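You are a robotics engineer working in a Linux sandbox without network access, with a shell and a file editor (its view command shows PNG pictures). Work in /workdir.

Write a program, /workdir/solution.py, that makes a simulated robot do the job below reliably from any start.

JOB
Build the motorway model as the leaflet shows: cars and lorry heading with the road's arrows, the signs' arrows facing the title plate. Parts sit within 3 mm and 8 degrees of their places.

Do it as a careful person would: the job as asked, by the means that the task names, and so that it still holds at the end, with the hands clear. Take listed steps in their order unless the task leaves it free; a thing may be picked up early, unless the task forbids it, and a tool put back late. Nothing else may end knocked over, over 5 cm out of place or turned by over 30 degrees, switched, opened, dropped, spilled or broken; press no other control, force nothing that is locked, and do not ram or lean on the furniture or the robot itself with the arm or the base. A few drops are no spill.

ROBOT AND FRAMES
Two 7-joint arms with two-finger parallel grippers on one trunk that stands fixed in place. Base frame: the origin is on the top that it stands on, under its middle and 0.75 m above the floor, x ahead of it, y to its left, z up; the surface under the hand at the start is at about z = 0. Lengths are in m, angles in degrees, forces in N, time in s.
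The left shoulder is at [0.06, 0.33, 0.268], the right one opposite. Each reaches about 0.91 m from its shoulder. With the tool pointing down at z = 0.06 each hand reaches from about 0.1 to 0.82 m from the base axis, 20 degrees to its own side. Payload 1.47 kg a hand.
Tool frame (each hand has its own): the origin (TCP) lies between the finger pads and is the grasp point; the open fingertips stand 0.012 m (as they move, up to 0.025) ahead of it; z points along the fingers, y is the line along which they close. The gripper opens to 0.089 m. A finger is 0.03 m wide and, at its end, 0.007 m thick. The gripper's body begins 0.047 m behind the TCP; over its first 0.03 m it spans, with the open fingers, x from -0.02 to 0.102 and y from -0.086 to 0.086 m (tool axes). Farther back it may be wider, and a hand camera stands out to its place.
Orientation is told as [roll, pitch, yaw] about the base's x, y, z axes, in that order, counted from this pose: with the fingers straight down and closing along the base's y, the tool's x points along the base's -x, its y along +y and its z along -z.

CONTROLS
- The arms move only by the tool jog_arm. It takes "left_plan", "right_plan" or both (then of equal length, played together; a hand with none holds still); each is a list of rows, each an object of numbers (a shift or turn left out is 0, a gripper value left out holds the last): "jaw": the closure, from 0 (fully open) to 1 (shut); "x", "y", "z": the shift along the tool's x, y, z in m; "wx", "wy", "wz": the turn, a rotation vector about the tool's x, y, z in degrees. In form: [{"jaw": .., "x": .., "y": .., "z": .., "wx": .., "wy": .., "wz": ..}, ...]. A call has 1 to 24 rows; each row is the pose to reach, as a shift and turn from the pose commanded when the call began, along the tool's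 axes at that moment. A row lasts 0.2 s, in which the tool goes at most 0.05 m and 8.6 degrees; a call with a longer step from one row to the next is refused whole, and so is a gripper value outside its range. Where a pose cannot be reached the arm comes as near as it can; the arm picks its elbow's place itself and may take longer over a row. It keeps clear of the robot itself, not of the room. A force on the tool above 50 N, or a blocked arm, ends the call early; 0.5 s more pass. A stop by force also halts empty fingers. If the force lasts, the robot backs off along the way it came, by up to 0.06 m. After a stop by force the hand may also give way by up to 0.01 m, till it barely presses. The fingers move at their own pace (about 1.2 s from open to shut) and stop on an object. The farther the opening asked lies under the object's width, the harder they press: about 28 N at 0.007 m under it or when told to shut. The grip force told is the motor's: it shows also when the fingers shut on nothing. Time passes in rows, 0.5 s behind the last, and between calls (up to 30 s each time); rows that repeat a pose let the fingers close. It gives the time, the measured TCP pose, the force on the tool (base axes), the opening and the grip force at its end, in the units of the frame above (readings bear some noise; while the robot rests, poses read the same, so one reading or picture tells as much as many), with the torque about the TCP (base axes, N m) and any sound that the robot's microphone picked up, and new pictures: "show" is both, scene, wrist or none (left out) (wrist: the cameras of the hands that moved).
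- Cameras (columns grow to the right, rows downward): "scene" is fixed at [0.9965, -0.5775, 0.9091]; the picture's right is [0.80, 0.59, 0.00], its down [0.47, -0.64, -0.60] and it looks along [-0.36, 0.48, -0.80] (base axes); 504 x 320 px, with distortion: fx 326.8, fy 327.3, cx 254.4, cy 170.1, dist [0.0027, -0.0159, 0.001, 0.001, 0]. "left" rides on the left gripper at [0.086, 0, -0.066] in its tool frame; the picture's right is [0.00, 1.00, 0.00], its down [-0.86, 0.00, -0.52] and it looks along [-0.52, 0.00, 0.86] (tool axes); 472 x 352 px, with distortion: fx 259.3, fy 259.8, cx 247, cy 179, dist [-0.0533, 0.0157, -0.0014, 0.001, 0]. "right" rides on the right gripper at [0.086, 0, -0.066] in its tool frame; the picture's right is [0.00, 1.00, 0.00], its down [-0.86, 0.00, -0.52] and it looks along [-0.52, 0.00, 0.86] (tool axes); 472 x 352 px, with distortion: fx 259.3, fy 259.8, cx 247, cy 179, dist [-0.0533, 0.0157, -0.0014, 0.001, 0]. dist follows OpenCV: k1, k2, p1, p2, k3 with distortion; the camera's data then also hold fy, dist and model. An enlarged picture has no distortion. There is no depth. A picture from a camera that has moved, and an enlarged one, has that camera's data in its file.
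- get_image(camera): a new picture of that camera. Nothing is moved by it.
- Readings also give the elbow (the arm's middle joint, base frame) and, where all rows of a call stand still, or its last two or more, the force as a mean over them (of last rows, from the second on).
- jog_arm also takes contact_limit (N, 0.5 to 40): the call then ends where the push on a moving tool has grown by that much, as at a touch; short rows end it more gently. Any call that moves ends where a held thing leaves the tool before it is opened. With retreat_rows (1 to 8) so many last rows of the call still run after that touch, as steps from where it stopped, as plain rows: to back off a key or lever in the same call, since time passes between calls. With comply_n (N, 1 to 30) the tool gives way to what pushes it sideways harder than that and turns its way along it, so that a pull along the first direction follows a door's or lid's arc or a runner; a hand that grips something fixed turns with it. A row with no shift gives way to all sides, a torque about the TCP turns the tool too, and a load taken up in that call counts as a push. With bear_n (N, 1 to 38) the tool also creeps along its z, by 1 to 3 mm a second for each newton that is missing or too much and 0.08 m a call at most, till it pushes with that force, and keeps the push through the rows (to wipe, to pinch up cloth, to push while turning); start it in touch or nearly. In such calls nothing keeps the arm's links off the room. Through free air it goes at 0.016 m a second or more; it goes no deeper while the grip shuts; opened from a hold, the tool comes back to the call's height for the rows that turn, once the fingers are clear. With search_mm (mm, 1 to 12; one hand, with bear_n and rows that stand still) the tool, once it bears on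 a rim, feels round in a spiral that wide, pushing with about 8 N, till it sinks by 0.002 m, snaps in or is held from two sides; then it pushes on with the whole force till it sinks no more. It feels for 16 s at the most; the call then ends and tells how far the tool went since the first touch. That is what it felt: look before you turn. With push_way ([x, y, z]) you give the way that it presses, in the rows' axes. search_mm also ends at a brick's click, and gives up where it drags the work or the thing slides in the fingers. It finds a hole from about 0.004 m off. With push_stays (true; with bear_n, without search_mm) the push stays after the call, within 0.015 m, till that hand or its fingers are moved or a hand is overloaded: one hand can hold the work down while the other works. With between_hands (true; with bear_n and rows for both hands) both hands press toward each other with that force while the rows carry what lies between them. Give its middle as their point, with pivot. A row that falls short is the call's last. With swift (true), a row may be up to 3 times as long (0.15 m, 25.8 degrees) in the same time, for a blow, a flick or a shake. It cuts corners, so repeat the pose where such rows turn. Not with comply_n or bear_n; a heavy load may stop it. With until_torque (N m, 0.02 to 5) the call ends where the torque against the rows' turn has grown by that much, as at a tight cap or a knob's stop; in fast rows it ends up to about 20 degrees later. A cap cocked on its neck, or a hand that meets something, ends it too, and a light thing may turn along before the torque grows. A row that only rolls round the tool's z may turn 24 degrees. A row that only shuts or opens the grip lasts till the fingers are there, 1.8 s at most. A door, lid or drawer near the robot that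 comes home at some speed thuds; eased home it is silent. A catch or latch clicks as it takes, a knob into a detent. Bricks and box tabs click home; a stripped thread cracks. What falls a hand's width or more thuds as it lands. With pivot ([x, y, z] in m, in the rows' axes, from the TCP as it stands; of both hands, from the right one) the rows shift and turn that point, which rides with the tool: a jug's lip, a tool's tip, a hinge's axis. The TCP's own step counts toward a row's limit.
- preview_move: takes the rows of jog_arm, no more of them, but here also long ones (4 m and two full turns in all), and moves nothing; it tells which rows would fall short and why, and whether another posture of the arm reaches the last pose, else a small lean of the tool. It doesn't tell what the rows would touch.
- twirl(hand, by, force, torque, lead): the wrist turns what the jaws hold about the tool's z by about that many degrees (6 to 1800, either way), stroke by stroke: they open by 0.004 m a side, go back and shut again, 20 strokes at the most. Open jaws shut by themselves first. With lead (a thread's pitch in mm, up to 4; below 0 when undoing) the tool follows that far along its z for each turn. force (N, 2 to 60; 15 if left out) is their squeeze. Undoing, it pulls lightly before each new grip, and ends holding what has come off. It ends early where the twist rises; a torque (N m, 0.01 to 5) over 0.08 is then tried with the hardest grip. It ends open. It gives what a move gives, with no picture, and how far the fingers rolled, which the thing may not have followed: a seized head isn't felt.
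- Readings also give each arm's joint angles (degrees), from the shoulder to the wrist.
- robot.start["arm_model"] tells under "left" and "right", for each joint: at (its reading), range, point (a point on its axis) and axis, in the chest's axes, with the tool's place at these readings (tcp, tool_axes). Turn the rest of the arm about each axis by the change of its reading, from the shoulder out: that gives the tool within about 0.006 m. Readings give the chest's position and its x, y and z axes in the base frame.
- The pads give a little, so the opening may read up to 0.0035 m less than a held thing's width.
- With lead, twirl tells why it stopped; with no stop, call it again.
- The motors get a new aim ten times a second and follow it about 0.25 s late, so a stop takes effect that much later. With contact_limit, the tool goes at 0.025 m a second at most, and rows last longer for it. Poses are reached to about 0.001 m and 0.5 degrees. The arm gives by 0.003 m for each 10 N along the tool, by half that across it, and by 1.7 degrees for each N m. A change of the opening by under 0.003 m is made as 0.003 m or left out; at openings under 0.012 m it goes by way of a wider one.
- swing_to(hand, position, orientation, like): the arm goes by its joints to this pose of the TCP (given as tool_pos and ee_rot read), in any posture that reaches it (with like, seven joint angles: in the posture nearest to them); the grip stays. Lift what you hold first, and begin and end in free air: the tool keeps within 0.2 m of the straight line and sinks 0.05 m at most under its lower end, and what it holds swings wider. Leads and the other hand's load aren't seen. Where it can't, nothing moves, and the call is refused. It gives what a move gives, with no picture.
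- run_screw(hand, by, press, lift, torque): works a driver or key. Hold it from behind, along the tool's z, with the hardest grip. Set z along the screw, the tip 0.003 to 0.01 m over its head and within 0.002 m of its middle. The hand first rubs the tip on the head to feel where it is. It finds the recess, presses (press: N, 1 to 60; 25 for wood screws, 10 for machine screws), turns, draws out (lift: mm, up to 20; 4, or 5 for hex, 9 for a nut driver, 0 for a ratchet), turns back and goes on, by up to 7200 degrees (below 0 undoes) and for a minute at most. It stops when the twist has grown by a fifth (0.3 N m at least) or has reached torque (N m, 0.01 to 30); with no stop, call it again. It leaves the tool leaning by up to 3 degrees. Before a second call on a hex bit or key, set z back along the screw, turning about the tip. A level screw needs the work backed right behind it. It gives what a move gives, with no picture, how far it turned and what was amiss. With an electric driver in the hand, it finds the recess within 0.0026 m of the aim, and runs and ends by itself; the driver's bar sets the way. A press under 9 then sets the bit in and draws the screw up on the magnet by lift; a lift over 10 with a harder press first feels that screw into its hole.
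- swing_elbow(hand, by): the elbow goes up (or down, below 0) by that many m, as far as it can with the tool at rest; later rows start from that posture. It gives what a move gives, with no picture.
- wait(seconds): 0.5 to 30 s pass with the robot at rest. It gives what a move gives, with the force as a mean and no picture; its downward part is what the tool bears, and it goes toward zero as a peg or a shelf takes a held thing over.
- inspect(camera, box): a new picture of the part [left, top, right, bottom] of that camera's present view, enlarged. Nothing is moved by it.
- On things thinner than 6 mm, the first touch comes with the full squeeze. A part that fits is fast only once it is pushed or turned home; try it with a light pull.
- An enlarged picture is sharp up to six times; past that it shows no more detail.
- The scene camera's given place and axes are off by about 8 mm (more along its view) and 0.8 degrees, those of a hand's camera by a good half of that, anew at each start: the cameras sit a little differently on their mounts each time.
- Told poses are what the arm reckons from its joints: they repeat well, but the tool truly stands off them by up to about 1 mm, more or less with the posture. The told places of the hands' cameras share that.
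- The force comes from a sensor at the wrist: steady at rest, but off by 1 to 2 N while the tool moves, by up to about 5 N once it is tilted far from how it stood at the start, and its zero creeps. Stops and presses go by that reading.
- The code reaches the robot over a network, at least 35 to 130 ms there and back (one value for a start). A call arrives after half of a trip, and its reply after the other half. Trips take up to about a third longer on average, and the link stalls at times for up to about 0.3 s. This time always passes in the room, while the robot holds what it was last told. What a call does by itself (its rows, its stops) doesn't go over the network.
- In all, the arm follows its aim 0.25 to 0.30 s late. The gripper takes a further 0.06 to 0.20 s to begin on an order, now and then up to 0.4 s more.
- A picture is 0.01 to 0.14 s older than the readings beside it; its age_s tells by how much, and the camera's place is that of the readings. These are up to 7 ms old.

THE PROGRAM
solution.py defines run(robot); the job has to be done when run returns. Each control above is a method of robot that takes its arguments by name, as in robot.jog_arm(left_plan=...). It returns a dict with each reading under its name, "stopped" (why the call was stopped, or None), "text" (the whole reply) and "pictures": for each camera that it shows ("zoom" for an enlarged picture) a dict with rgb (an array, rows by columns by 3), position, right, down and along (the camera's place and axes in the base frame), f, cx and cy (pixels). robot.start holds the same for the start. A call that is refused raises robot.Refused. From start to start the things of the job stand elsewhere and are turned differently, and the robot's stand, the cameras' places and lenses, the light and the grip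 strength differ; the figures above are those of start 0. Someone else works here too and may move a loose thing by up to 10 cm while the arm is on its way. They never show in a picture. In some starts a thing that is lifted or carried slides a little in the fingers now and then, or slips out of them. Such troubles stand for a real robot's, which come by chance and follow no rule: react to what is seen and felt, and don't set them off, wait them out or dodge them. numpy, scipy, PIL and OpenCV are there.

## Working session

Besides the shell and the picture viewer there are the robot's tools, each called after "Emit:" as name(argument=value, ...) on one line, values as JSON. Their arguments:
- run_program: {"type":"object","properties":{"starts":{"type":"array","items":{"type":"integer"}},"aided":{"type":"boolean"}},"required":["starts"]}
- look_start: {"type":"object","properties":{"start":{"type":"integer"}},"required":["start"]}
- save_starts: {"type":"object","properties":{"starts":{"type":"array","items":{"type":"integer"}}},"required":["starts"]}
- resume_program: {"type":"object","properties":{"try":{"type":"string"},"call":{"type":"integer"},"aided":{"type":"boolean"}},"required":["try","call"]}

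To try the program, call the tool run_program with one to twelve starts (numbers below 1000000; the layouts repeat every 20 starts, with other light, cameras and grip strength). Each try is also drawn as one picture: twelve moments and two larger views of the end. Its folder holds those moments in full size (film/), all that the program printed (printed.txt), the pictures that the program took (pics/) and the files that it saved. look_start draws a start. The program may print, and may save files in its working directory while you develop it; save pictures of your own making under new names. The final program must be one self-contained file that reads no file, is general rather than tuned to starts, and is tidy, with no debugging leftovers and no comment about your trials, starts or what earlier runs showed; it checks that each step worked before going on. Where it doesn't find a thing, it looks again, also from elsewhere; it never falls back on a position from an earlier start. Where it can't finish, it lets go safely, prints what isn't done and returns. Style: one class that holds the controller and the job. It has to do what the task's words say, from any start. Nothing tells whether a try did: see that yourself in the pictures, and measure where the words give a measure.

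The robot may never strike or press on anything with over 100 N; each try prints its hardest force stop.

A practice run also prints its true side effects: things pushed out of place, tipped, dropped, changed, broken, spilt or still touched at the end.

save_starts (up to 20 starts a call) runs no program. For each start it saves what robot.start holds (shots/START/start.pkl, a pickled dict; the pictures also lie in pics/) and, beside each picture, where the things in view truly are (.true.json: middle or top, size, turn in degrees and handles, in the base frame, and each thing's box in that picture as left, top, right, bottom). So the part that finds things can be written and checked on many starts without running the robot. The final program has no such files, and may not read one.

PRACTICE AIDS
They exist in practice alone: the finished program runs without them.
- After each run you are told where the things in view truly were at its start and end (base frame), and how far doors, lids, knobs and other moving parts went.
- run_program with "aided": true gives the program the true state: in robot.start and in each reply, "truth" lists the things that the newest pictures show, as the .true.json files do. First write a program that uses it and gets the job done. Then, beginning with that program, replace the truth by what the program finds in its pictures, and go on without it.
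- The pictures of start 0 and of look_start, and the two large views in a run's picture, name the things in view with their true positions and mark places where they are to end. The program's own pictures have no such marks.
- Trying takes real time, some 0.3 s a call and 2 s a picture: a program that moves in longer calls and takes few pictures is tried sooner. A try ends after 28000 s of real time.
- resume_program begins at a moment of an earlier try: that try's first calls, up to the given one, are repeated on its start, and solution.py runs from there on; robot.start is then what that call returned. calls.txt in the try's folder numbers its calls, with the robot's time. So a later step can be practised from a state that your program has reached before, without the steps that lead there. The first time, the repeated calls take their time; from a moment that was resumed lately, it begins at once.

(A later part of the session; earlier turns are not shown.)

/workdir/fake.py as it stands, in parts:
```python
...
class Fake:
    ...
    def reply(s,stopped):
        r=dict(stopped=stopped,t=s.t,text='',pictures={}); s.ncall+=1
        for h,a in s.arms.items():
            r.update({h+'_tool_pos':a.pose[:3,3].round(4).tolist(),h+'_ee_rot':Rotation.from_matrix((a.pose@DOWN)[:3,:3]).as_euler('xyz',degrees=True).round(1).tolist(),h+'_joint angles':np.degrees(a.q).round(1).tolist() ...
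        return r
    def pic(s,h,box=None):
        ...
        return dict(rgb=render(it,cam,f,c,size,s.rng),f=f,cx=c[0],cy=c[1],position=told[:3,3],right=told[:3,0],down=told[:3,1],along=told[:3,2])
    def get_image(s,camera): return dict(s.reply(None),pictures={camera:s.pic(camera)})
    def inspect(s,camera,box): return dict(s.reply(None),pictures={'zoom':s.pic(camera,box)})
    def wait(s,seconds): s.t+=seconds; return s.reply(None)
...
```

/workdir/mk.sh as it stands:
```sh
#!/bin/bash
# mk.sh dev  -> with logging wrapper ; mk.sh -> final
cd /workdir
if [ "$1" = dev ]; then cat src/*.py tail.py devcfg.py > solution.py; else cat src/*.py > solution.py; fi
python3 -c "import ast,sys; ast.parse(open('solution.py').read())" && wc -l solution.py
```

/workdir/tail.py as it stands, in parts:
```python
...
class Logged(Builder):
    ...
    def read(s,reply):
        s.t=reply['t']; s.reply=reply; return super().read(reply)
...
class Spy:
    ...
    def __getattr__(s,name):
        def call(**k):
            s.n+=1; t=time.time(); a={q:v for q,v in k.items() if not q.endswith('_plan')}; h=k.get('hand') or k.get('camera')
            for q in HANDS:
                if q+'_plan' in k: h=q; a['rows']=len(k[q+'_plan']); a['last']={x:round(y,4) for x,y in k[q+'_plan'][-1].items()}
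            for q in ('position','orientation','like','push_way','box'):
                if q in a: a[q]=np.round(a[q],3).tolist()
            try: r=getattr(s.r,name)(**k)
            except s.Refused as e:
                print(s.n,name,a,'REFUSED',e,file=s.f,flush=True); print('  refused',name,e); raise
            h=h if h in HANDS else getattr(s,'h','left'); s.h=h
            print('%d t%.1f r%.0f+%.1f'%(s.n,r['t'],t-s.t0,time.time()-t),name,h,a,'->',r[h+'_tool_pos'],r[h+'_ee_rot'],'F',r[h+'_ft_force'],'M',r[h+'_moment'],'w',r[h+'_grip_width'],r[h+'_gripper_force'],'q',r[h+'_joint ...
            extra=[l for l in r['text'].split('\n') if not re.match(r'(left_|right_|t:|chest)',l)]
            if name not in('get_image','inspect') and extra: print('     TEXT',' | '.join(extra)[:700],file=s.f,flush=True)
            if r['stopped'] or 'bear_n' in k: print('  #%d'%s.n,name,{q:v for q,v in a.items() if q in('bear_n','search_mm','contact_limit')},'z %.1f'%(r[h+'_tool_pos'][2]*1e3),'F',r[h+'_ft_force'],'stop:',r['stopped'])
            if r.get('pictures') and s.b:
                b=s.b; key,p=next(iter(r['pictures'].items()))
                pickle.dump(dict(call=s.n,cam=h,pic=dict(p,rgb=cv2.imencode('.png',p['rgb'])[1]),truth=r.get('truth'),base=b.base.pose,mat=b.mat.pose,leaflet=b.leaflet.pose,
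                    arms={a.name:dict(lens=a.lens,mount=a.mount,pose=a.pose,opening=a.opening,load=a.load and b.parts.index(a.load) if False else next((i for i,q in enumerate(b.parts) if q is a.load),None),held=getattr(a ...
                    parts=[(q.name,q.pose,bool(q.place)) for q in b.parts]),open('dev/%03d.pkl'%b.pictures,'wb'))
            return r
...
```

```bash
cd /workdir && python3 - <<'EOF'
s=open('tail.py').read()
s=s.replace("""            print('%d t%.1f r%.0f+%.1f'%(s.n,r['t']""","""            if 't' not in r: print('%d r%.0f+%.1f'%(s.n,t-s.t0,time.time()-t),name,h,'picture',s.b and s.b.pictures,file=s.f,flush=True)
            else: print('%d t%.1f r%.0f+%.1f'%(s.n,r['t']""")
s=s.replace("extra=[l for l in r['text'].split","extra=[l for l in r.get('text','').split").replace("(left_|right_|t:|chest)","(left_|right_|t:|chest|left joints allow|right joints allow|$)").replace("if r['stopped'] or 'bear_n' in k","if r.get('stopped') or 'bear_n' in k")
open('tail.py','w').write(s)
s=open('fake.py').read()
s=s.replace("return dict(s.reply(None),pictures={camera:s.pic(camera)})","return dict(pictures={camera:s.pic(camera)})").replace("return dict(s.reply(None),pictures={'zoom':s.pic(camera,box)})","return dict(pictures={'zoom':s.pic(camera,box)})")
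open('fake.py','w').write(s)
EOF
cat > t_wrap.py <<'EOF'
import sys,os; sys.path.insert(0,'/workdir')
import fake,runpy
r=fake.Fake(3); os.makedirs('/tmp/x_start3',exist_ok=True); os.chdir('/tmp/x_start3')
g=runpy.run_path('/workdir/solution.py'); g['run'].__globals__['ONLY']={3:[12]}; g['run'](r)
EOF
./mk.sh dev; OMP_NUM_THREADS=1 python3 t_wrap.py | cut -c1-200 | tail -30; tail -3 /tmp/x_start3/dev_calls.txt; ls /tmp/x_start3/dev | wc -l
```

```text
1871 solution.py
 leaf 0.69 (279.6 -51.1 2.0 | 60.0 0.0 94.4) mat (531.0 -74.1 6.0 | 0.0 0.0 -0.1)
 cal right sup 0.90 (503.8 -3.2 22.0 | 0.0 0.0 89.6) (-0.0 -0.9 0.6 | -0.7 0.0 0.0)
 cal right sup 0.91 (502.0 0.1 22.0 | -0.0 -0.0 89.7) (2.8 0.3 2.1 | -0.8 0.1 -0.1)
 cal right sup 0.84 (501.9 0.0 22.0 | -0.0 0.0 90.1) (1.3 0.4 2.2 | -0.8 0.4 -0.3)
 cal right sup 0.91 (502.0 0.0 22.0 | 0.0 0.0 90.1) (1.5 0.6 2.2 | -0.7 0.4 -0.3)
 cal left sup 0.84 (502.0 0.1 22.0 | 0.0 0.0 90.1) (-0.6 -0.8 3.3 | -0.3 -0.1 0.1)
 cal left sup 0.91 (502.0 0.1 22.0 | 0.0 0.0 90.0) (-0.9 -0.8 3.2 | -0.3 -0.1 0.2)
 cal left sup 0.91 (502.0 0.0 22.0 | 0.0 0.0 90.0) (-0.9 -0.7 3.2 | -0.3 -0.1 0.2)
 cal left sup 0.84 (502.0 0.0 22.0 | 0.0 0.0 90.0) (-0.8 -0.8 3.1 | -0.3 -0.1 0.2)
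-- call 31 real 14
 find 23 views 60s: hedge 365,251,81/1, hedge 440,356,75/91, hedge 443,240,131/89, white car 602,451,82/6, yellow car 580,360,-97/0, red car 495,367,173/0, lorry 282,368,15/0, container 678,377,-108/1
 ident post 0 looks (468.8 -488.1 12.3 | -176.2 84.1 177.8)
 ident post 0 looks (585.0 -492.1 -0.5 | -0.0 -0.1 63.5)
t75 p24 plan post right cost 0.4 w12 tilt 0>0  0.4s
 recheck 0.81 (-0.1 -0.3 1.6 | 0.3 0.1 -0.5)
 load w11.0 firm 0.74 slid 0.73 (0.1 -0.2 -0.2 | 0.7 -0.0 0.0)
 base sup 0.95 (0.0 0.3 0.0 | -0.0 0.0 0.0)
  #89 jog_arm {'contact_limit': 4} z 69.3 F [0, 0, 0] stop: touch
  #90 jog_arm {'bear_n': 25.0} z 65.6 F [0, 0, 0] stop: None
The post is in place.
 seat 0.75 (0.0 -0.6 0.9 | 0.2 -0.1 -0.3)
The model is built.
END t 113 real 82 pictures 29 setbacks 0
100 r82+0.1 get_image right picture 28
101 t111.4 r82+0.0 swing_to right {'hand': 'right', 'position': [0.518, -0.387, 0.377], 'orientation': [-0.191, -0.989, 150.105], 'like': [-7.448, -1.659, 0.0, 94.165, 0.554, 88.336, 22.429]} -> [0.5182, -0.3875, 0.3772] [-0.2, -1.0, 150.1] F [0, 0, 0] M [0, 0, 0] w 0.022999999999999996 0 q [-7.4, -1.7, 0.0, 94.2, 0.6, 88.3, 22.4]  
102 t113.0 r82+0.0 swing_to right {'hand': 'right', 'position': [0.26, -0.55, 0.428], 'orientation': [0.0, -0.0, 120.0], 'like': [-47.718, -30.914, 0.0, 112.218, 0.001, 98.695, 12.282]} -> [0.2599, -0.5499, 0.4282] [-0.0, -0.0, 120.0] F [0, 0, 0] M [0, 0, 0] w 0.022999999999999996 0 q [-47.7, -30.9, 0.0, 112.2, 0.0, 98.7, 12.3]  
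29
```

Emit:
run_program(starts=[5,3], aided=true)

```text
start 5: the program ran to its end; ended at 465 s after 295 calls; force stops 1, the hardest at 50 N; side effects: none; picture: runs/007_start5/film.png
truly, at the start (base frame, m): model base middle [0.502, 0.0, 0.018], turned 90.0 degrees; model hedge middle [0.438, 0.191, 0.014], turned -81.0 degrees; model hedge middle [0.348, 0.294, 0.008], turned 170.0 degrees; model hedge middle [0.409, 0.329, 0.014], turned 58.0 degrees; white model car middle [0.684, 0.263, 0.014], turned 131.0 degrees; yellow model car middle [0.588, 0.198, 0.014], turned -34.0 degrees; red model car middle [0.674, 0.323, 0.014], turned -123.0 degrees; model lorry middle [0.399, 0.41, 0.024], turned 72.0 degrees; model container middle [0.554, 0.41, 0.019], turned 121.0 degrees; model tree middle [0.648, 0.202, 0.034], turned 90.0 degrees; model tree middle [0.522, 0.349, 0.034], turned 152.0 degrees; model tree middle [0.664, 0.378, 0.034], turned 64.0 degrees; gantry post middle [0.621, -0.167, 0.044], turned -172.0 degrees; model street lamp middle [0.597, -0.315, 0.051], turned 151.0 degrees; gantry post middle [0.525, -0.377, 0.044], turned -71.0 degrees; model street lamp middle [0.597, -0.39, 0.051], turned 169.0 degrees
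truly, at the end (base frame, m): model base middle [0.513, -0.011, 0.018], turned 89.0 degrees; model hedge middle [0.417, -0.01, 0.03], turned -91.0 degrees; model hedge middle [0.348, 0.294, 0.008], turned 170.0 degrees; model hedge middle [0.513, -0.012, 0.03], turned 89.0 degrees; white model car middle [0.477, -0.079, 0.03], turned -91.0 degrees; yellow model car middle [0.588, 0.198, 0.014], turned -34.0 degrees; red model car middle [0.674, 0.323, 0.014], turned -123.0 degrees; model lorry middle [0.399, 0.41, 0.024], turned 72.0 degrees; model container middle [0.554, 0.41, 0.019], turned 121.0 degrees; model tree middle [0.648, 0.202, 0.034], turned 90.0 degrees; model tree middle [0.522, 0.349, 0.034], turned 152.0 degrees; model tree middle [0.664, 0.378, 0.034], turned 64.0 degrees; gantry post middle [0.621, -0.167, 0.044], turned -172.0 degrees; model street lamp middle [0.597, -0.315, 0.051], turned 151.0 degrees; gantry post middle [0.525, -0.377, 0.044], turned -71.0 degrees; model street lamp middle [0.597, -0.39, 0.051], turned 169.0 degrees
 25.0} z 45.5 F [-1.0, -0.2, 1.4] stop: stopped in row 8 (left hand): the force on the tool passed its limit at 50 N (the readings are from after the stop); the commanded pose is now the measured one
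 recheck 0.61 (-1.3 -0.3 2.9 | -2.1 -0.6 -1.2)
 seat 0.61 (1.1 1.6 -0.5 | -1.8 -0.6 -0.8)
Setback: the white car sits 2.4 mm and 2 degrees off
-- call 226 real 920
t370 p48 plan white car left cost 1.6 w18 tilt 1>0  0.1s
 recheck 0.75 (0.4 0.9 1.2 | 1.4 0.7 -0.5)
 load w18.0 firm 0.62 slid 0.62 (0.2 0.1 -0.0 | -0.0 -0.1 -0.3)
 base sup 0.89 (-0.9 -1.7 0.4 | -0.0 -0.0 -0.0)
  #242 jog_arm {'contact_limit': 4} z 58.0 F [0.0, -0.1, -0.4] stop: stopped in row 2 (left hand): the force on the tool changed by as much as was asked; the commanded pose now lies on the row's line, as far along as the tool got
  #243 jog_arm {'bear_n': 25.0} z 51.9 F [-6.5, 5.8, 23.9] stop: None
 recheck 0.72 (0.4 0.3 0.6 | -1.6 0.1 0.3)
 seat 0.72 (3.7 4.0 1.1 | -1.1 -0.3 -0.1)
Setback: the white car sits 5.7 mm and 0 degrees off
-- call 247 real 967
t397 p51 plan white car left cost 1.7 w44 tilt 1>0  0.1s
 recheck 0.68 (-1.1 -0.2 0.3 | -0.2 0.5 -0.6)
 load w44.0 firm 0.62 slid 0.65 (0.2 0.2 -0.4 | 0.3 -0.8 -0.3)
 base sup 0.78 (-2.4 -1.7 0.6 | 0.0 -0.1 0.4)
  #263 jog_arm {'contact_limit': 4} z 57.7 F [0.1, -0.1, 0.3] stop: stopped in row 2 (left hand): the force on the tool changed by as much as was asked; the commanded pose now lies on the row's line, as far along as the tool got
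  #264 jog_arm {'bear_n': 25.0, 'search_mm': 4} z 49.0 F [-0.4, 0.4, 1.0] stop: stopped in row 4 (left hand): it sank and bears again, or is held from two sides; the commanded pose is now the measured one
 recheck 0.63 (1.1 0.8 2.0 | -0.6 -0.5 -0.3)
 seat 0.63 (-1.5 2.2 0.6 | -1.1 -0.6 -0.1)
Setback: the white car sits 3.1 mm and 1 degrees off
-- call 268 real 1035
t429 p54 plan white car left cost 1.5 w18 tilt 1>0  0.1s
 recheck 0.74 (0.4 0.3 1.2 | -1.3 0.4 0.5)
 load w18.0 firm 0.50 slid 0.59 (0.3 1.0 -1.3 | 3.1 0.1 0.0)
 base sup 0.89 (1.4 -2.2 0.4 | -0.0 -0.0 -0.2)
 load w18.0 firm 0.61 slid 0.61 (-0.0 0.1 0.1 | -0.1 -0.1 -0.1)
 base sup 0.89 (0.2 0.0 0.4 | -0.0 -0.0 -0.0)
  #288 jog_arm {'bear_n': 25.0} z 51.9 F [-5.1, 5.6, 23.6] stop: None
 recheck 0.75 (0.5 0.3 0.4 | 0.0 0.0 0.1)
 seat 0.75 (3.2 3.2 1.1 | 0.4 -0.4 0.2)
Setback: the white car sits 4.6 mm and 0 degrees off
Giving up: dev limit
Not in place: white car, yellow car, red car, lorry, container, tree
END t 465 real 1086 pictures 58 setbacks 8

start 3: the program ran to its end; ended at 550 s after 358 calls; force stops 0; side effects: none; picture: runs/007_start3/film.png
truly, at the start (base frame, m): model base middle [0.502, 0.0, 0.018], turned 90.0 degrees; model hedge middle [0.44, 0.357, 0.014], turned -116.0 degrees; model hedge middle [0.365, 0.252, 0.014], turned -98.0 degrees; model hedge middle [0.444, 0.241, 0.014], turned 49.0 degrees; white model car middle [0.603, 0.452, 0.011], turned 79.0 degrees; yellow model car middle [0.58, 0.36, 0.014], turned -97.0 degrees; red model car middle [0.495, 0.367, 0.014], turned 174.0 degrees; model lorry middle [0.282, 0.369, 0.018], turned 16.0 degrees; model container middle [0.679, 0.377, 0.019], turned 71.0 degrees; model tree middle [0.518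, 0.245, 0.034], turned -88.0 degrees; model tree middle [0.533, 0.433, 0.034], turned 90.0 degrees; model tree middle [0.667, 0.157, 0.034], turned -179.0 degrees; gantry post middle [0.585, -0.492, 0.038], turned -117.0 degrees; model street lamp middle [0.597, -0.315, 0.051], turned 151.0 degrees; gantry post middle [0.506, -0.492, 0.009], turned -6.0 degrees; model street lamp middle [0.597, -0.39, 0.051], turned 169.0 degrees
truly, at the end (base frame, m): model base middle [0.51, 0.005, 0.018], turned 88.0 degrees; model hedge middle [0.44, 0.357, 0.014], turned -116.0 degrees; model hedge middle [0.365, 0.252, 0.014], turned -98.0 degrees; model hedge middle [0.444, 0.241, 0.014], turned 49.0 degrees; white model car middle [0.604, 0.453, 0.011], turned 80.0 degrees; yellow model car middle [0.58, 0.36, 0.014], turned -97.0 degrees; red model car middle [0.495, 0.367, 0.014], turned 174.0 degrees; model lorry middle [0.282, 0.369, 0.018], turned 16.0 degrees; model container middle [0.679, 0.377, 0.019], turned 71.0 degrees; model tree middle [0.583, 0.113, 0.05], turned -108.0 degrees; model tree middle [0.533, 0.433, 0.034], turned 90.0 degrees; model tree middle [0.667, 0.157, 0.034], turned -179.0 degrees; gantry post middle [0.413, 0.118, 0.06], turned -92.0 degrees; model street lamp middle [0.597, -0.315, 0.051], turned 151.0 degrees; gantry post middle [0.407, -0.102, 0.06], turned -2.0 degrees; model street lamp middle [0.597, -0.39, 0.051], turned 169.0 degrees
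 -0.0 0.1 -0.0)
 base sup 0.88 (1.5 -1.1 0.4 | -0.0 0.0 -0.3)
  #285 jog_arm {'contact_limit': 4} z 73.0 F [-0.4, 0.3, 0.5] stop: stopped in row 2 (right hand): the force on the tool changed by as much as was asked; the commanded pose now lies on the row's line, as far along as the tool got
  #286 jog_arm {'bear_n': 25.0, 'search_mm': 4} z 66.6 F [2.7, -1.7, 9.2] stop: None
The post is in place.
 seat 0.65 (0.9 -1.2 0.5 | 0.3 -0.1 -0.2)
-- call 290 real 1054
t445 p62 plan post right cost 14.4 w12 tilt 9>8 STAGE (407.2 -147.1 18.6 | 180.0 84.0 60.0) 0.5s
 recheck 0.66 (-0.1 -0.1 -0.3 | -0.3 -0.3 0.6)
 load w12.0 firm 0.59 slid 0.65 (-1.4 -0.1 -1.7 | -0.2 0.7 -0.4)
  #303 jog_arm {'contact_limit': 4} z 36.8 F [-1.0, -0.3, 2.0] stop: stopped in row 2 (right hand): the force on the tool changed by as much as was asked; the commanded pose now lies on the row's line, as far along as the tool got
 recheck 0.70 (-0.1 0.5 -0.1 | 0.1 -0.4 -0.4)
-- call 307 real 1099
t470 p65 plan post left cost 8.8 w12 tilt 35>59  0.1s
 recheck 0.68 (0.5 -1.0 2.9 | 0.2 0.1 0.6)
 load w12.0 firm 0.49 slid 0.50 (0.9 -0.2 0.6 | 0.1 -0.1 0.0)
 base sup 0.89 (-0.1 0.1 -0.1 | 0.0 -0.0 -0.4)
  #325 jog_arm {'contact_limit': 4} z 63.1 F [0.1, 0.1, 1.0] stop: stopped in row 2 (left hand): the force on the tool changed by as much as was asked; the commanded pose now lies on the row's line, as far along as the tool got
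  #326 jog_arm {'bear_n': 25.0} z 62.0 F [-5.6, 6.2, 24.1] stop: None
The post is in place.
 seat 0.63 (0.4 0.5 1.2 | -0.1 -0.2 -0.2)
-- call 330 real 1164
 ident beam 0 looks (357.6 -366.6 6.1 | 3.2 -2.1 38.9)
t506 p68 plan beam right cost 1.7 w16 tilt 3>0  0.4s
 recheck 0.53 (1.7 -2.7 0.2 | -4.6 -5.7 1.5)
 load w14.7 firm 0.37 slid 0.42 (1.2 -0.1 0.3 | 0.0 2.8 0.3)
 base sup 0.86 (-0.4 -1.4 0.3 | 0.0 -0.0 0.1)
 load w14.7 firm 0.40 slid 0.40 (0.0 -0.0 0.0 | -0.1 -0.0 0.0)
 base sup 0.85 (-0.2 -0.1 0.2 | 0.0 -0.0 0.0)
  #351 jog_arm {'contact_limit': 4} z 119.1 F [-0.8, 0.3, 1.5] stop: stopped in row 2 (right hand): the force on the tool changed by as much as was asked; the commanded pose now lies on the row's line, as far along as the tool got
  #352 jog_arm {'bear_n': 25.0} z 116.1 F [-5.8, -4.5, 24.1] stop: None
 recheck 0.51 (-1.5 -0.5 -0.1 | -4.2 0.5 0.0)
 seat 0.51 (0.8 -2.8 0.1 | -4.6 -0.1 0.0)
Setback: the beam sits 2.6 mm and 3 degrees off
Giving up: dev limit
Not in place: beam, blue sign, green sign, orange sign, lamp, lamp
END t 550 real 1229 pictures 72 setbacks 8
```

```bash
cd /workdir && sed 's/stopped in row \([0-9]*\) ([a-z]* hand): /r\1 /; s/the force on the tool changed by as much as was asked; the commanded.*/TOUCH/' runs/007_start5/printed.txt | cut -c1-700 | head -100
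```

```text
 leaf 0.43 (313.8 54.6 2.0 | 60.0 0.0 89.9) mat (522.1 10.4 6.0 | 0.0 0.0 -0.2)
 cal left sup 0.84 (499.7 -1.7 22.0 | -0.0 -0.0 90.2) (0.0 -0.1 2.1 | 0.3 -0.1 -0.0)
 cal left sup 0.86 (501.5 0.1 22.0 | 0.0 -0.0 89.5) (-0.9 2.0 2.4 | 0.2 -0.1 0.6)
 cal left sup 0.85 (501.6 -0.0 22.0 | 0.0 -0.0 89.6) (-1.3 2.3 2.4 | 0.2 -0.0 0.5)
 cal left sup 0.84 (501.8 -0.2 21.9 | 0.0 -0.0 89.8) (-1.3 2.6 2.5 | 0.3 -0.0 0.4)
 cal right sup 0.83 (501.8 -0.2 21.9 | 0.0 -0.0 89.8) (0.1 0.9 -2.5 | 0.0 -0.6 0.4)
 cal right sup 0.84 (501.6 -0.1 22.0 | 0.0 -0.0 89.8) (0.7 0.3 -2.4 | 0.0 -0.6 0.4)
 cal right sup 0.84 (501.4 0.2 22.0 | 0.0 -0.0 89.8) (1.4 0.2 -2.6 | 0.1 -0.7 0.4)
 cal right sup 0.83 (501.3 0.5 22.1 | 0.0 -0.0 89.8) (1.4 -0.0 -3.0 | 0.1 -0.7 0.3)
-- call 34 real 114
 find 21 views 90s: hedge 408,329,-122/177, hedge 347,293,31/89, hedge 437,190,98/0, white car 683,261,132/12, yellow car 587,197,-34/0, red car 673,322,-123/2, lorry 398,410,72/0, container 553,409,120/0, tree 521,348,7/0, tree 663,377,-5/0, tree 647,201,-4/0, post 524,-376,21/0, post 619,-166,5/0, beam 406,-288,91/0, blue sign 477,-320,167/0, green sign 516,-262,-131/0, orange sign 459,-483,2/99, lamp 596,-388,168/0, lamp 596,-314,151/0
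 recheck 0.81 (1.8 -0.5 -0.0 | 1.4 -0.1 0.6)
 recheck 0.77 (-2.0 -0.0 0.2 | 0.1 0.7 -2.2)
 ident hedge 2 looks (408.5 328.5 6.1 | -0.0 -0.0 58.4)
 recheck 0.76 (0.1 -0.5 0.7 | -1.2 -0.4 -0.3)
 ident hedge 1 looks (347.7 293.6 0.4 | -0.1 0.1 -10.2)
 recheck 0.84 (-0.4 -0.1 -0.0 | -0.0 0.0 0.0)
 ident hedge 1 looks (437.7 190.6 6.0 | -0.0 -0.0 99.0)
t161 p26 plan hedge left cost 0.9 w16 tilt 0>0  0.5s
 recheck 0.84 (-0.2 0.1 0.1 | 0.0 0.0 0.0)
 load w15.9 firm 0.68 slid 0.69 (-0.2 -0.2 0.2 | 0.4 -0.1 -0.1)
 base sup 0.85 (-1.3 -0.9 0.5 | -0.0 0.1 -0.0)
  #102 jog_arm {'contact_limit': 4} z 57.3 F [-0.1, -0.3, -0.4] stop: r2 TOUCH
  #103 jog_arm {'bear_n': 25.0} z 51.1 F [-5.4, 4.5, 22.6] stop: None
 recheck 0.79 (-0.2 -0.5 0.1 | 0.0 -3.0 -0.3)
 seat 0.79 (-1.9 -2.0 -0.5 | -0.2 -3.0 -0.0)
Setback: the hedge sits 2.8 mm and 3 degrees off
-- call 107 real 501
t190 p29 plan hedge left cost 2.1 w16 tilt 2>0  1.6s
 recheck 0.82 (-0.1 1.6 0.5 | -11.4 1.4 0.2)
 load w15.9 firm 0.61 slid 0.66 (-0.2 0.2 0.0 | 1.7 -0.0 -0.1)
 base sup 0.87 (-0.9 -1.4 0.6 | -0.0 0.1 -0.1)
  #122 jog_arm {'contact_limit': 4} z 63.1 F [0.5, 1.5, 0.5] stop: r2 TOUCH
  #123 jog_arm {'bear_n': 25.0, 'search_mm': 4} z 54.1 F [-0.8, 1.3, 1.7] stop: r4 it sank and bears again, or is held from two sides; the commanded pose is now the measured one
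 recheck 0.80 (-0.0 -1.0 -0.1 | -4.1 0.0 0.1)
 seat 0.80 (-4.4 1.1 -2.3 | -6.7 -0.1 0.4)
Setback: the hedge sits 4.7 mm and 1 degrees off
-- call 127 real 574
t221 p32 plan hedge left cost 2.4 w56 tilt 6>0  1.8s
 recheck 0.68 (1.3 -2.1 0.3 | 3.3 1.5 -2.0)
 load w56.8 firm 0.64 slid 0.68 (-2.5 0.2 1.9 | 0.3 11.2 -0.2)
 base sup 0.89 (-2.5 0.1 0.3 | 0.1 0.1 0.5)
 load w56.8 firm 0.69 slid 0.77 (-5.1 -0.0 3.3 | 0.1 -5.6 0.0)
 base sup 0.85 (-0.1 0.2 0.2 | 0.0 0.1 -0.0)
 load w56.8 firm 0.73 slid 0.80 (3.6 -0.0 -2.8 | 0.5 9.4 -0.4)
 base sup 0.87 (0.2 0.0 0.1 | 0.1 0.1 0.0)
  #150 jog_arm {'contact_limit': 4} z 59.5 F [0.3, 1.4, -0.3] stop: r2 TOUCH
  #151 jog_arm {'bear_n': 25.0, 'search_mm': 4} z 52.0 F [-4.3, -0.3, 8.5] stop: None
The hedge is in place.
 seat 0.67 (1.3 -0.2 0.2 | 0.9 0.6 -1.0)
-- call 155 real 723
t273 p37 plan hedge left cost 1.0 w16 tilt 0>0  0.1s
 recheck 0.86 (-0.1 -0.0 -0.1 | 0.0 0.0 -0.2)
 load w15.9 firm 0.63 slid 0.72 (-0.4 -2.5 2.0 | -1.8 -0.2 -0.1)
 base sup 0.86 (-1.5 -0.7 0.5 | -0.0 0.0 -1.7)
  #171 jog_arm {'contact_limit': 4} z 52.4 F [0.5, 0.4, 1.0] stop: r2 TOUCH
  #172 jog_arm {'bear_n': 25.0} z 51.4 F [-6.5, 5.5, 23.9] stop: None
The hedge is in place.
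 seat 0.74 (-1.0 -1.0 -0.1 | 0.9 -2.9 -0.3)
-- call 176 real 778
 ident white car 0 looks (681.3 262.0 6.5 | 11.1 -8.7 131.2)
t301 p40 plan white car left cost 1.3 w18 tilt 14>0  0.3s
 recheck 0.71 (-0.1 -1.0 0.9 | 1.0 -2.9 -0.2)
  #182 jog_arm {'contact_limit': 6} z 115.1 F [0.3, -0.1, -0.1] stop: r2 the arm was blocked (upper arm on something outside); the commanded pose is now the measured one
  #183 jog_arm {} z 126.4 F [0.3, 0.0, 0.0] stop: r1 the arm was blocked (upper arm on something outside); the commanded pose is now the measured one
 recheck 0.69 (-0.2 -0.2 0.3 | 0.0 0.6 -0.1)
Setback: no grip on the white car: r2 the arm was blocked (upper arm on something outside); the commanded pose is now the measured one
-- call 185 real 799
t312 p42 plan white car left cost 2.3 w18 tilt 11>15  0.1s
 recheck 0.70 (0.6 1.0 -0.4 | 0.3 0.2 0.3)
 load w18.0 firm 0.65 slid 0.65 (0.2 -0.0 0.1 | -0.5 0.1 -0.1)
 base sup 0.87 (-1.0 -1.8 0.5 | -0.0 -0.0 -0.1)
  #200 jog_arm {'contact_limit': 4} z 55.0 F [0.4, 0.4, 0.9] stop: r2 TOUCH
  #201 jog_arm {'bear_n': 25.0} z 53.5 F [-4.3, 5.4, 24.5] stop: None
 recheck 0.68 (0.5 0.5 1.2 | -0.2 0.0 0.2)
 seat 0.68 (2.7 3.4 0.9 | 0.4 -0.1 0.0)
Setback: the white car sits 3.2 mm and 1 degrees off
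-- call 205 real 865
t343 p45 plan white car left cost 1.7 w44 tilt 0>0  0.1s
 recheck 0.68 (0.3 -1.7 0.3 | -1.7 1.0 0.3)
 load w44.0 firm 0.58 slid 0.57 (-0.0 -0.4 -0.5 | 0.3 -0.0 0.1)
 base sup 0.85 (-0.7 -0.1 0.2 | 0.1 -0.0 -0.1)
  #222 jog_arm {'bear_n': 25.0} z 45.5 F [-1.0, -0.2, 1.4] stop: r8 the force on the tool passed its limit at 50 N (the readings are from after the stop); the commanded pose is now the measured one
 recheck 0.61 (-1.3 -0.3 2.9 | -2.1 -0.6 -1.2)
 seat 0.61 (1.1 1.6 -0.5 | -1.8 -0.6 -0.8)
Setback: the white car sits 2.4 mm and 2 degrees off
-- call 226 real 920
t370 p48 plan white car left cost 1.6 w18 tilt 1>0  0.1s
 recheck 0.75 (0.4 0.9 1.2 | 1.4 0.7 -0.5)
 load w18.0 firm 0.62 slid 0.62 (0.2 0.1 -0.0 | -0.0 -0.1 -0.3)
 base sup 0.89 (-0.9 -1.7 0.4 | -0.0 -0.0 -0.0)
  #242 jog_arm {'contact_limit': 4} z 58.0 F [0.0, -0.1, -0.4] stop: r2 TOUCH
  #243 jog_arm {'bear_n': 25.0} z 51.9 F [-6.5, 5.8, 23.9] stop: None
 recheck 0.72 (0.4 0.3 0.6 | -1.6 0.1 0.3)
 seat 0.72 (3.7 4.0 1.1 | -1.1 -0.3 -0.1)
Setback: the white car sits 5.7 mm and 0 degrees off
-- call 247 real 967
t397 p51 plan white car left cost 1.7 w44 tilt 1>0  0.1s
 recheck 0.68 (-1.1 -0.2 0.3 | -0.2 0.5 -0.6)
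 load w44.0 firm 0.62 slid 0.65 (0.2 0.2 -0.4 | 0.3 -0.8 -0.3)
```

```bash
cd /workdir && sed 's/stopped in row \([0-9]*\) ([a-z]* hand): /r\1 /; s/the force on the tool changed by as much as was asked; the commanded.*/TOUCH/' runs/007_start3/printed.txt | cut -c1-700 | head -110
```

```text
 leaf 0.43 (299.6 -67.7 2.0 | 60.0 0.0 80.3) mat (493.7 -14.4 6.0 | 0.0 0.0 0.5)
 cal right sup 0.86 (501.5 6.7 22.0 | 0.0 -0.0 90.7) (0.0 2.4 -2.2 | -0.1 -0.1 -0.2)
 cal right sup 0.87 (502.3 0.4 22.0 | 0.0 -0.0 90.5) (-3.4 -0.9 -6.0 | -0.2 -0.2 -0.0)
 cal right sup 0.86 (502.2 0.5 22.0 | 0.0 -0.0 90.0) (-1.4 -0.4 -6.1 | -0.1 -0.6 0.3)
 cal right sup 0.85 (502.0 0.4 22.0 | 0.0 -0.0 90.1) (-1.5 -0.7 -6.2 | -0.1 -0.6 0.3)
 cal left sup 0.84 (502.0 0.4 22.0 | 0.0 -0.0 90.0) (-2.4 -1.5 7.2 | 0.0 -0.2 -0.4)
 cal left sup 0.83 (502.0 0.3 22.0 | 0.0 -0.0 90.0) (-2.3 -1.8 7.5 | -0.1 -0.2 -0.4)
 cal left sup 0.85 (501.7 0.4 22.0 | 0.0 -0.0 90.0) (-1.9 -1.9 7.6 | -0.1 -0.2 -0.4)
 cal left sup 0.85 (501.6 0.4 22.0 | 0.0 -0.0 90.0) (-2.0 -2.0 7.5 | -0.1 -0.2 -0.4)
-- call 31 real 120
 find 20 views 103s: hedge 439,357,64/0, hedge 364,252,33/88, hedge 443,241,48/179, white car 675,-356,0/176, yellow car 579,360,-97/0, red car 494,368,-5/177, lorry 280,368,15/0, container 678,377,-109/178, tree 532,433,4/2, tree 517,246,-5/0, tree -, post 506,-491,88/95, post 585,-491,61/0, beam 359,-368,40/4, blue sign 496,-322,13/0, green sign 492,-375,88/0, orange sign 647,-187,56/0, lamp 597,-314,151/0, lamp 597,-389,168/0
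 find 33 views 4s: tree 667,155,-3/2
 ident tree 0 looks (534.4 432.5 4.6 | -1.4 -3.2 5.0)
 ident tree 0 looks (517.2 245.9 5.8 | -0.2 -0.2 -10.0)
 ident tree 0 looks (666.9 157.8 6.1 | -0.9 -2.2 -4.8)
t171 p34 plan tree left cost 0.2 w34 tilt 0>0  1.0s
 recheck 0.49 (-0.1 -0.1 0.2 | 0.1 0.1 0.5)
 load w32.8 firm 0.37 slid 0.48 (0.9 -0.9 0.5 | -2.8 -1.9 0.1)
 base sup 0.89 (-0.3 0.4 0.1 | -0.1 0.0 0.1)
 load w32.8 firm 0.47 slid 0.47 (0.0 0.1 0.0 | 0.1 -0.1 0.0)
 base sup 0.88 (-0.2 0.0 0.1 | -0.0 0.0 -0.0)
  #124 jog_arm {'bear_n': 25.0} z 76.0 F [-6.5, 5.8, 24.1] stop: None
The tree is in place.
 seat 0.47 (0.7 -0.3 -0.0 | -0.8 -0.7 0.8)
-- call 128 real 575
 ident post 0 looks (510.0 -454.5 12.4 | 175.2 84.1 78.9)
 ident post 0 looks (585.9 -491.5 -0.1 | 0.0 -0.1 61.7)
t208 p38 plan post right cost 2.9 w12 tilt 0>0  0.7s
 recheck 0.59 (0.1 0.2 0.1 | -0.1 0.1 2.4)
 load w12.0 firm 0.59 slid 0.59 (-0.0 0.0 0.2 | -0.0 -0.4 0.0)
 base sup 0.88 (0.1 -1.5 0.2 | -0.0 0.0 -0.1)
  #145 jog_arm {'contact_limit': 4} z 72.3 F [-0.6, -0.1, 1.2] stop: r2 TOUCH
  #146 jog_arm {'bear_n': 25.0, 'search_mm': 4} z 64.2 F [0.1, -1.2, 10.1] stop: None
 recheck 0.70 (0.5 -0.3 1.2 | 0.6 0.3 -0.1)
 seat 0.70 (0.9 -1.1 0.8 | 0.2 -0.2 0.5)
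Setback: the post sits 2.2 mm and 0 degrees off
-- call 150 real 692
t258 p41 plan post right cost 0.2 w12 tilt 0>0  0.2s
 recheck 0.67 (0.1 0.0 0.7 | 0.0 0.2 0.0)
 load w12.0 firm 0.72 slid 0.70 (0.6 0.2 -0.2 | 0.0 -0.1 0.0)
 base sup 0.87 (-1.0 0.2 0.4 | -0.0 0.0 -0.3)
  #165 jog_arm {'contact_limit': 4} z 71.0 F [-0.3, 0.2, 0.5] stop: r2 TOUCH
  #166 jog_arm {'bear_n': 25.0} z 65.1 F [-5.6, -7.2, 25.2] stop: None
 recheck 0.66 (-0.4 -0.6 0.3 | 0.5 0.2 -2.0)
 seat 0.66 (2.9 -2.0 0.4 | 0.3 -0.2 -1.6)
Setback: the post sits 3.9 mm and 1 degrees off
-- call 170 real 738
t282 p44 plan post right cost 0.2 w12 tilt 0>0  0.3s
 recheck 0.68 (0.2 0.1 0.6 | -0.1 0.3 2.3)
 load w12.0 firm 0.64 slid 0.65 (0.6 0.1 -0.2 | -0.0 0.3 0.0)
 base sup 0.87 (1.4 -0.7 0.3 | -0.0 0.0 -0.1)
  #186 jog_arm {'bear_n': 25.0} z 65.6 F [-4.8, -6.0, 24.5] stop: None
 recheck 0.67 (0.5 -0.5 0.8 | 0.3 0.1 -0.4)
 seat 0.67 (3.2 -2.2 1.4 | 0.2 0.1 -0.6)
Setback: the post sits 4.4 mm and 1 degrees off
-- call 190 real 787
t307 p47 plan post right cost 0.2 w12 tilt 0>0  0.2s
 recheck 0.65 (0.1 0.2 0.4 | -0.0 -0.0 0.6)
 load w12.0 firm 0.58 slid 0.63 (-1.1 0.1 -1.5 | -0.1 -0.1 -0.0)
 base sup 0.86 (1.3 -1.2 0.3 | -0.0 0.0 -0.1)
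  #206 jog_arm {'bear_n': 25.0} z 66.3 F [-5.6, -6.7, 25.7] stop: None
 recheck 0.66 (0.4 -0.4 0.6 | 0.4 0.2 0.1)
 seat 0.66 (3.0 -2.2 0.7 | 0.2 -0.0 0.2)
Setback: the post sits 4.0 mm and 0 degrees off
-- call 210 real 830
t331 p50 plan post right cost 0.2 w12 tilt 0>0  0.2s
 recheck 0.62 (0.4 0.1 0.5 | -0.1 -0.1 0.2)
 load w12.0 firm 0.68 slid 0.69 (0.1 0.2 -0.0 | 0.0 -0.1 0.0)
 base sup 0.89 (1.3 -0.7 0.3 | -0.0 0.1 -0.2)
  #225 jog_arm {'contact_limit': 4} z 65.3 F [-0.5, 0.2, 0.9] stop: r2 TOUCH
  #226 jog_arm {'bear_n': 25.0} z 65.1 F [-5.1, -6.0, 24.0] stop: None
 recheck 0.68 (-0.1 -0.3 0.6 | 0.3 0.2 -0.7)
 seat 0.68 (3.3 -2.3 1.0 | 0.1 -0.1 -0.5)
Setback: the post sits 4.5 mm and 0 degrees off
-- call 230 real 878
t356 p53 plan post right cost 0.2 w12 tilt 0>0  0.3s
 recheck 0.67 (0.4 -0.1 0.7 | 0.1 0.1 0.3)
 load w12.0 firm 0.63 slid 0.64 (0.6 0.1 -0.4 | -0.0 0.7 -0.0)
 base sup 0.87 (1.3 -0.8 0.5 | -0.0 0.0 -0.2)
  #245 jog_arm {'contact_limit': 4} z 66.5 F [-0.5, 0.6, 1.2] stop: r2 TOUCH
  #246 jog_arm {'bear_n': 25.0} z 66.1 F [-6.3, -6.4, 24.6] stop: None
 recheck 0.69 (-0.5 -0.1 0.6 | 0.3 0.5 -0.6)
 seat 0.69 (2.7 -1.6 1.3 | 0.0 -0.0 -0.2)
Setback: the post sits 3.8 mm and 0 degrees off
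-- call 250 real 922
t380 p56 plan post right cost 0.2 w12 tilt 0>0  0.3s
 recheck 0.67 (-0.0 -0.1 0.4 | 0.1 0.1 0.4)
 load w12.0 firm 0.64 slid 0.64 (0.5 0.2 -0.3 | 0.1 0.5 0.0)
 base sup 0.88 (0.5 -1.4 0.3 | -0.0 0.0 -0.1)
  #265 jog_arm {'contact_limit': 4} z 66.8 F [-0.8, 0.5, 1.2] stop: r2 TOUCH
  #266 jog_arm {'bear_n': 25.0} z 66.3 F [-5.9, -4.4, 25.4] stop: None
 recheck 0.68 (-0.6 -0.4 0.4 | 0.2 0.7 -0.3)
 seat 0.68 (3.1 -2.5 1.8 | 0.1 0.1 -0.3)
Setback: the post sits 4.7 mm and 0 degrees off
-- call 270 real 966
t406 p59 plan post right cost 0.2 w12 tilt 0>0  0.3s
 recheck 0.66 (0.1 -0.1 0.1 | 0.0 -0.0 0.2)
 load w12.0 firm 0.58 slid 0.66 (-0.3 0.1 -1.6 | -0.0 0.1 -0.0)
 base sup 0.88 (1.5 -1.1 0.4 | -0.0 0.0 -0.3)
  #285 jog_arm {'contact_limit': 4} z 73.0 F [-0.4, 0.3, 0.5] stop: r2 TOUCH
  #286 jog_arm {'bear_n': 25.0, 'search_mm': 4} z 66.6 F [2.7, -1.7, 9.2] stop: None
The post is in place.
 seat 0.65 (0.9 -1.2 0.5 | 0.3 -0.1 -0.2)
-- call 290 real 1054
t445 p62 plan post right cost 14.4 w12 tilt 9>8 STAGE (407.2 -147.1 18.6 | 180.0 84.0 60.0) 0.5s
 recheck 0.66 (-0.1 -0.1 -0.3 | -0.3 -0.3 0.6)
 load w12.0 firm 0.59 slid 0.65 (-1.4 -0.1 -1.7 | -0.2 0.7 -0.4)
  #303 jog_arm {'contact_limit': 4} z 36.8 F [-1.0, -0.3, 2.0] stop: r2 TOUCH
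 recheck 0.70 (-0.1 0.5 -0.1 | 0.1 -0.4 -0.4)
-- call 307 real 1099
```

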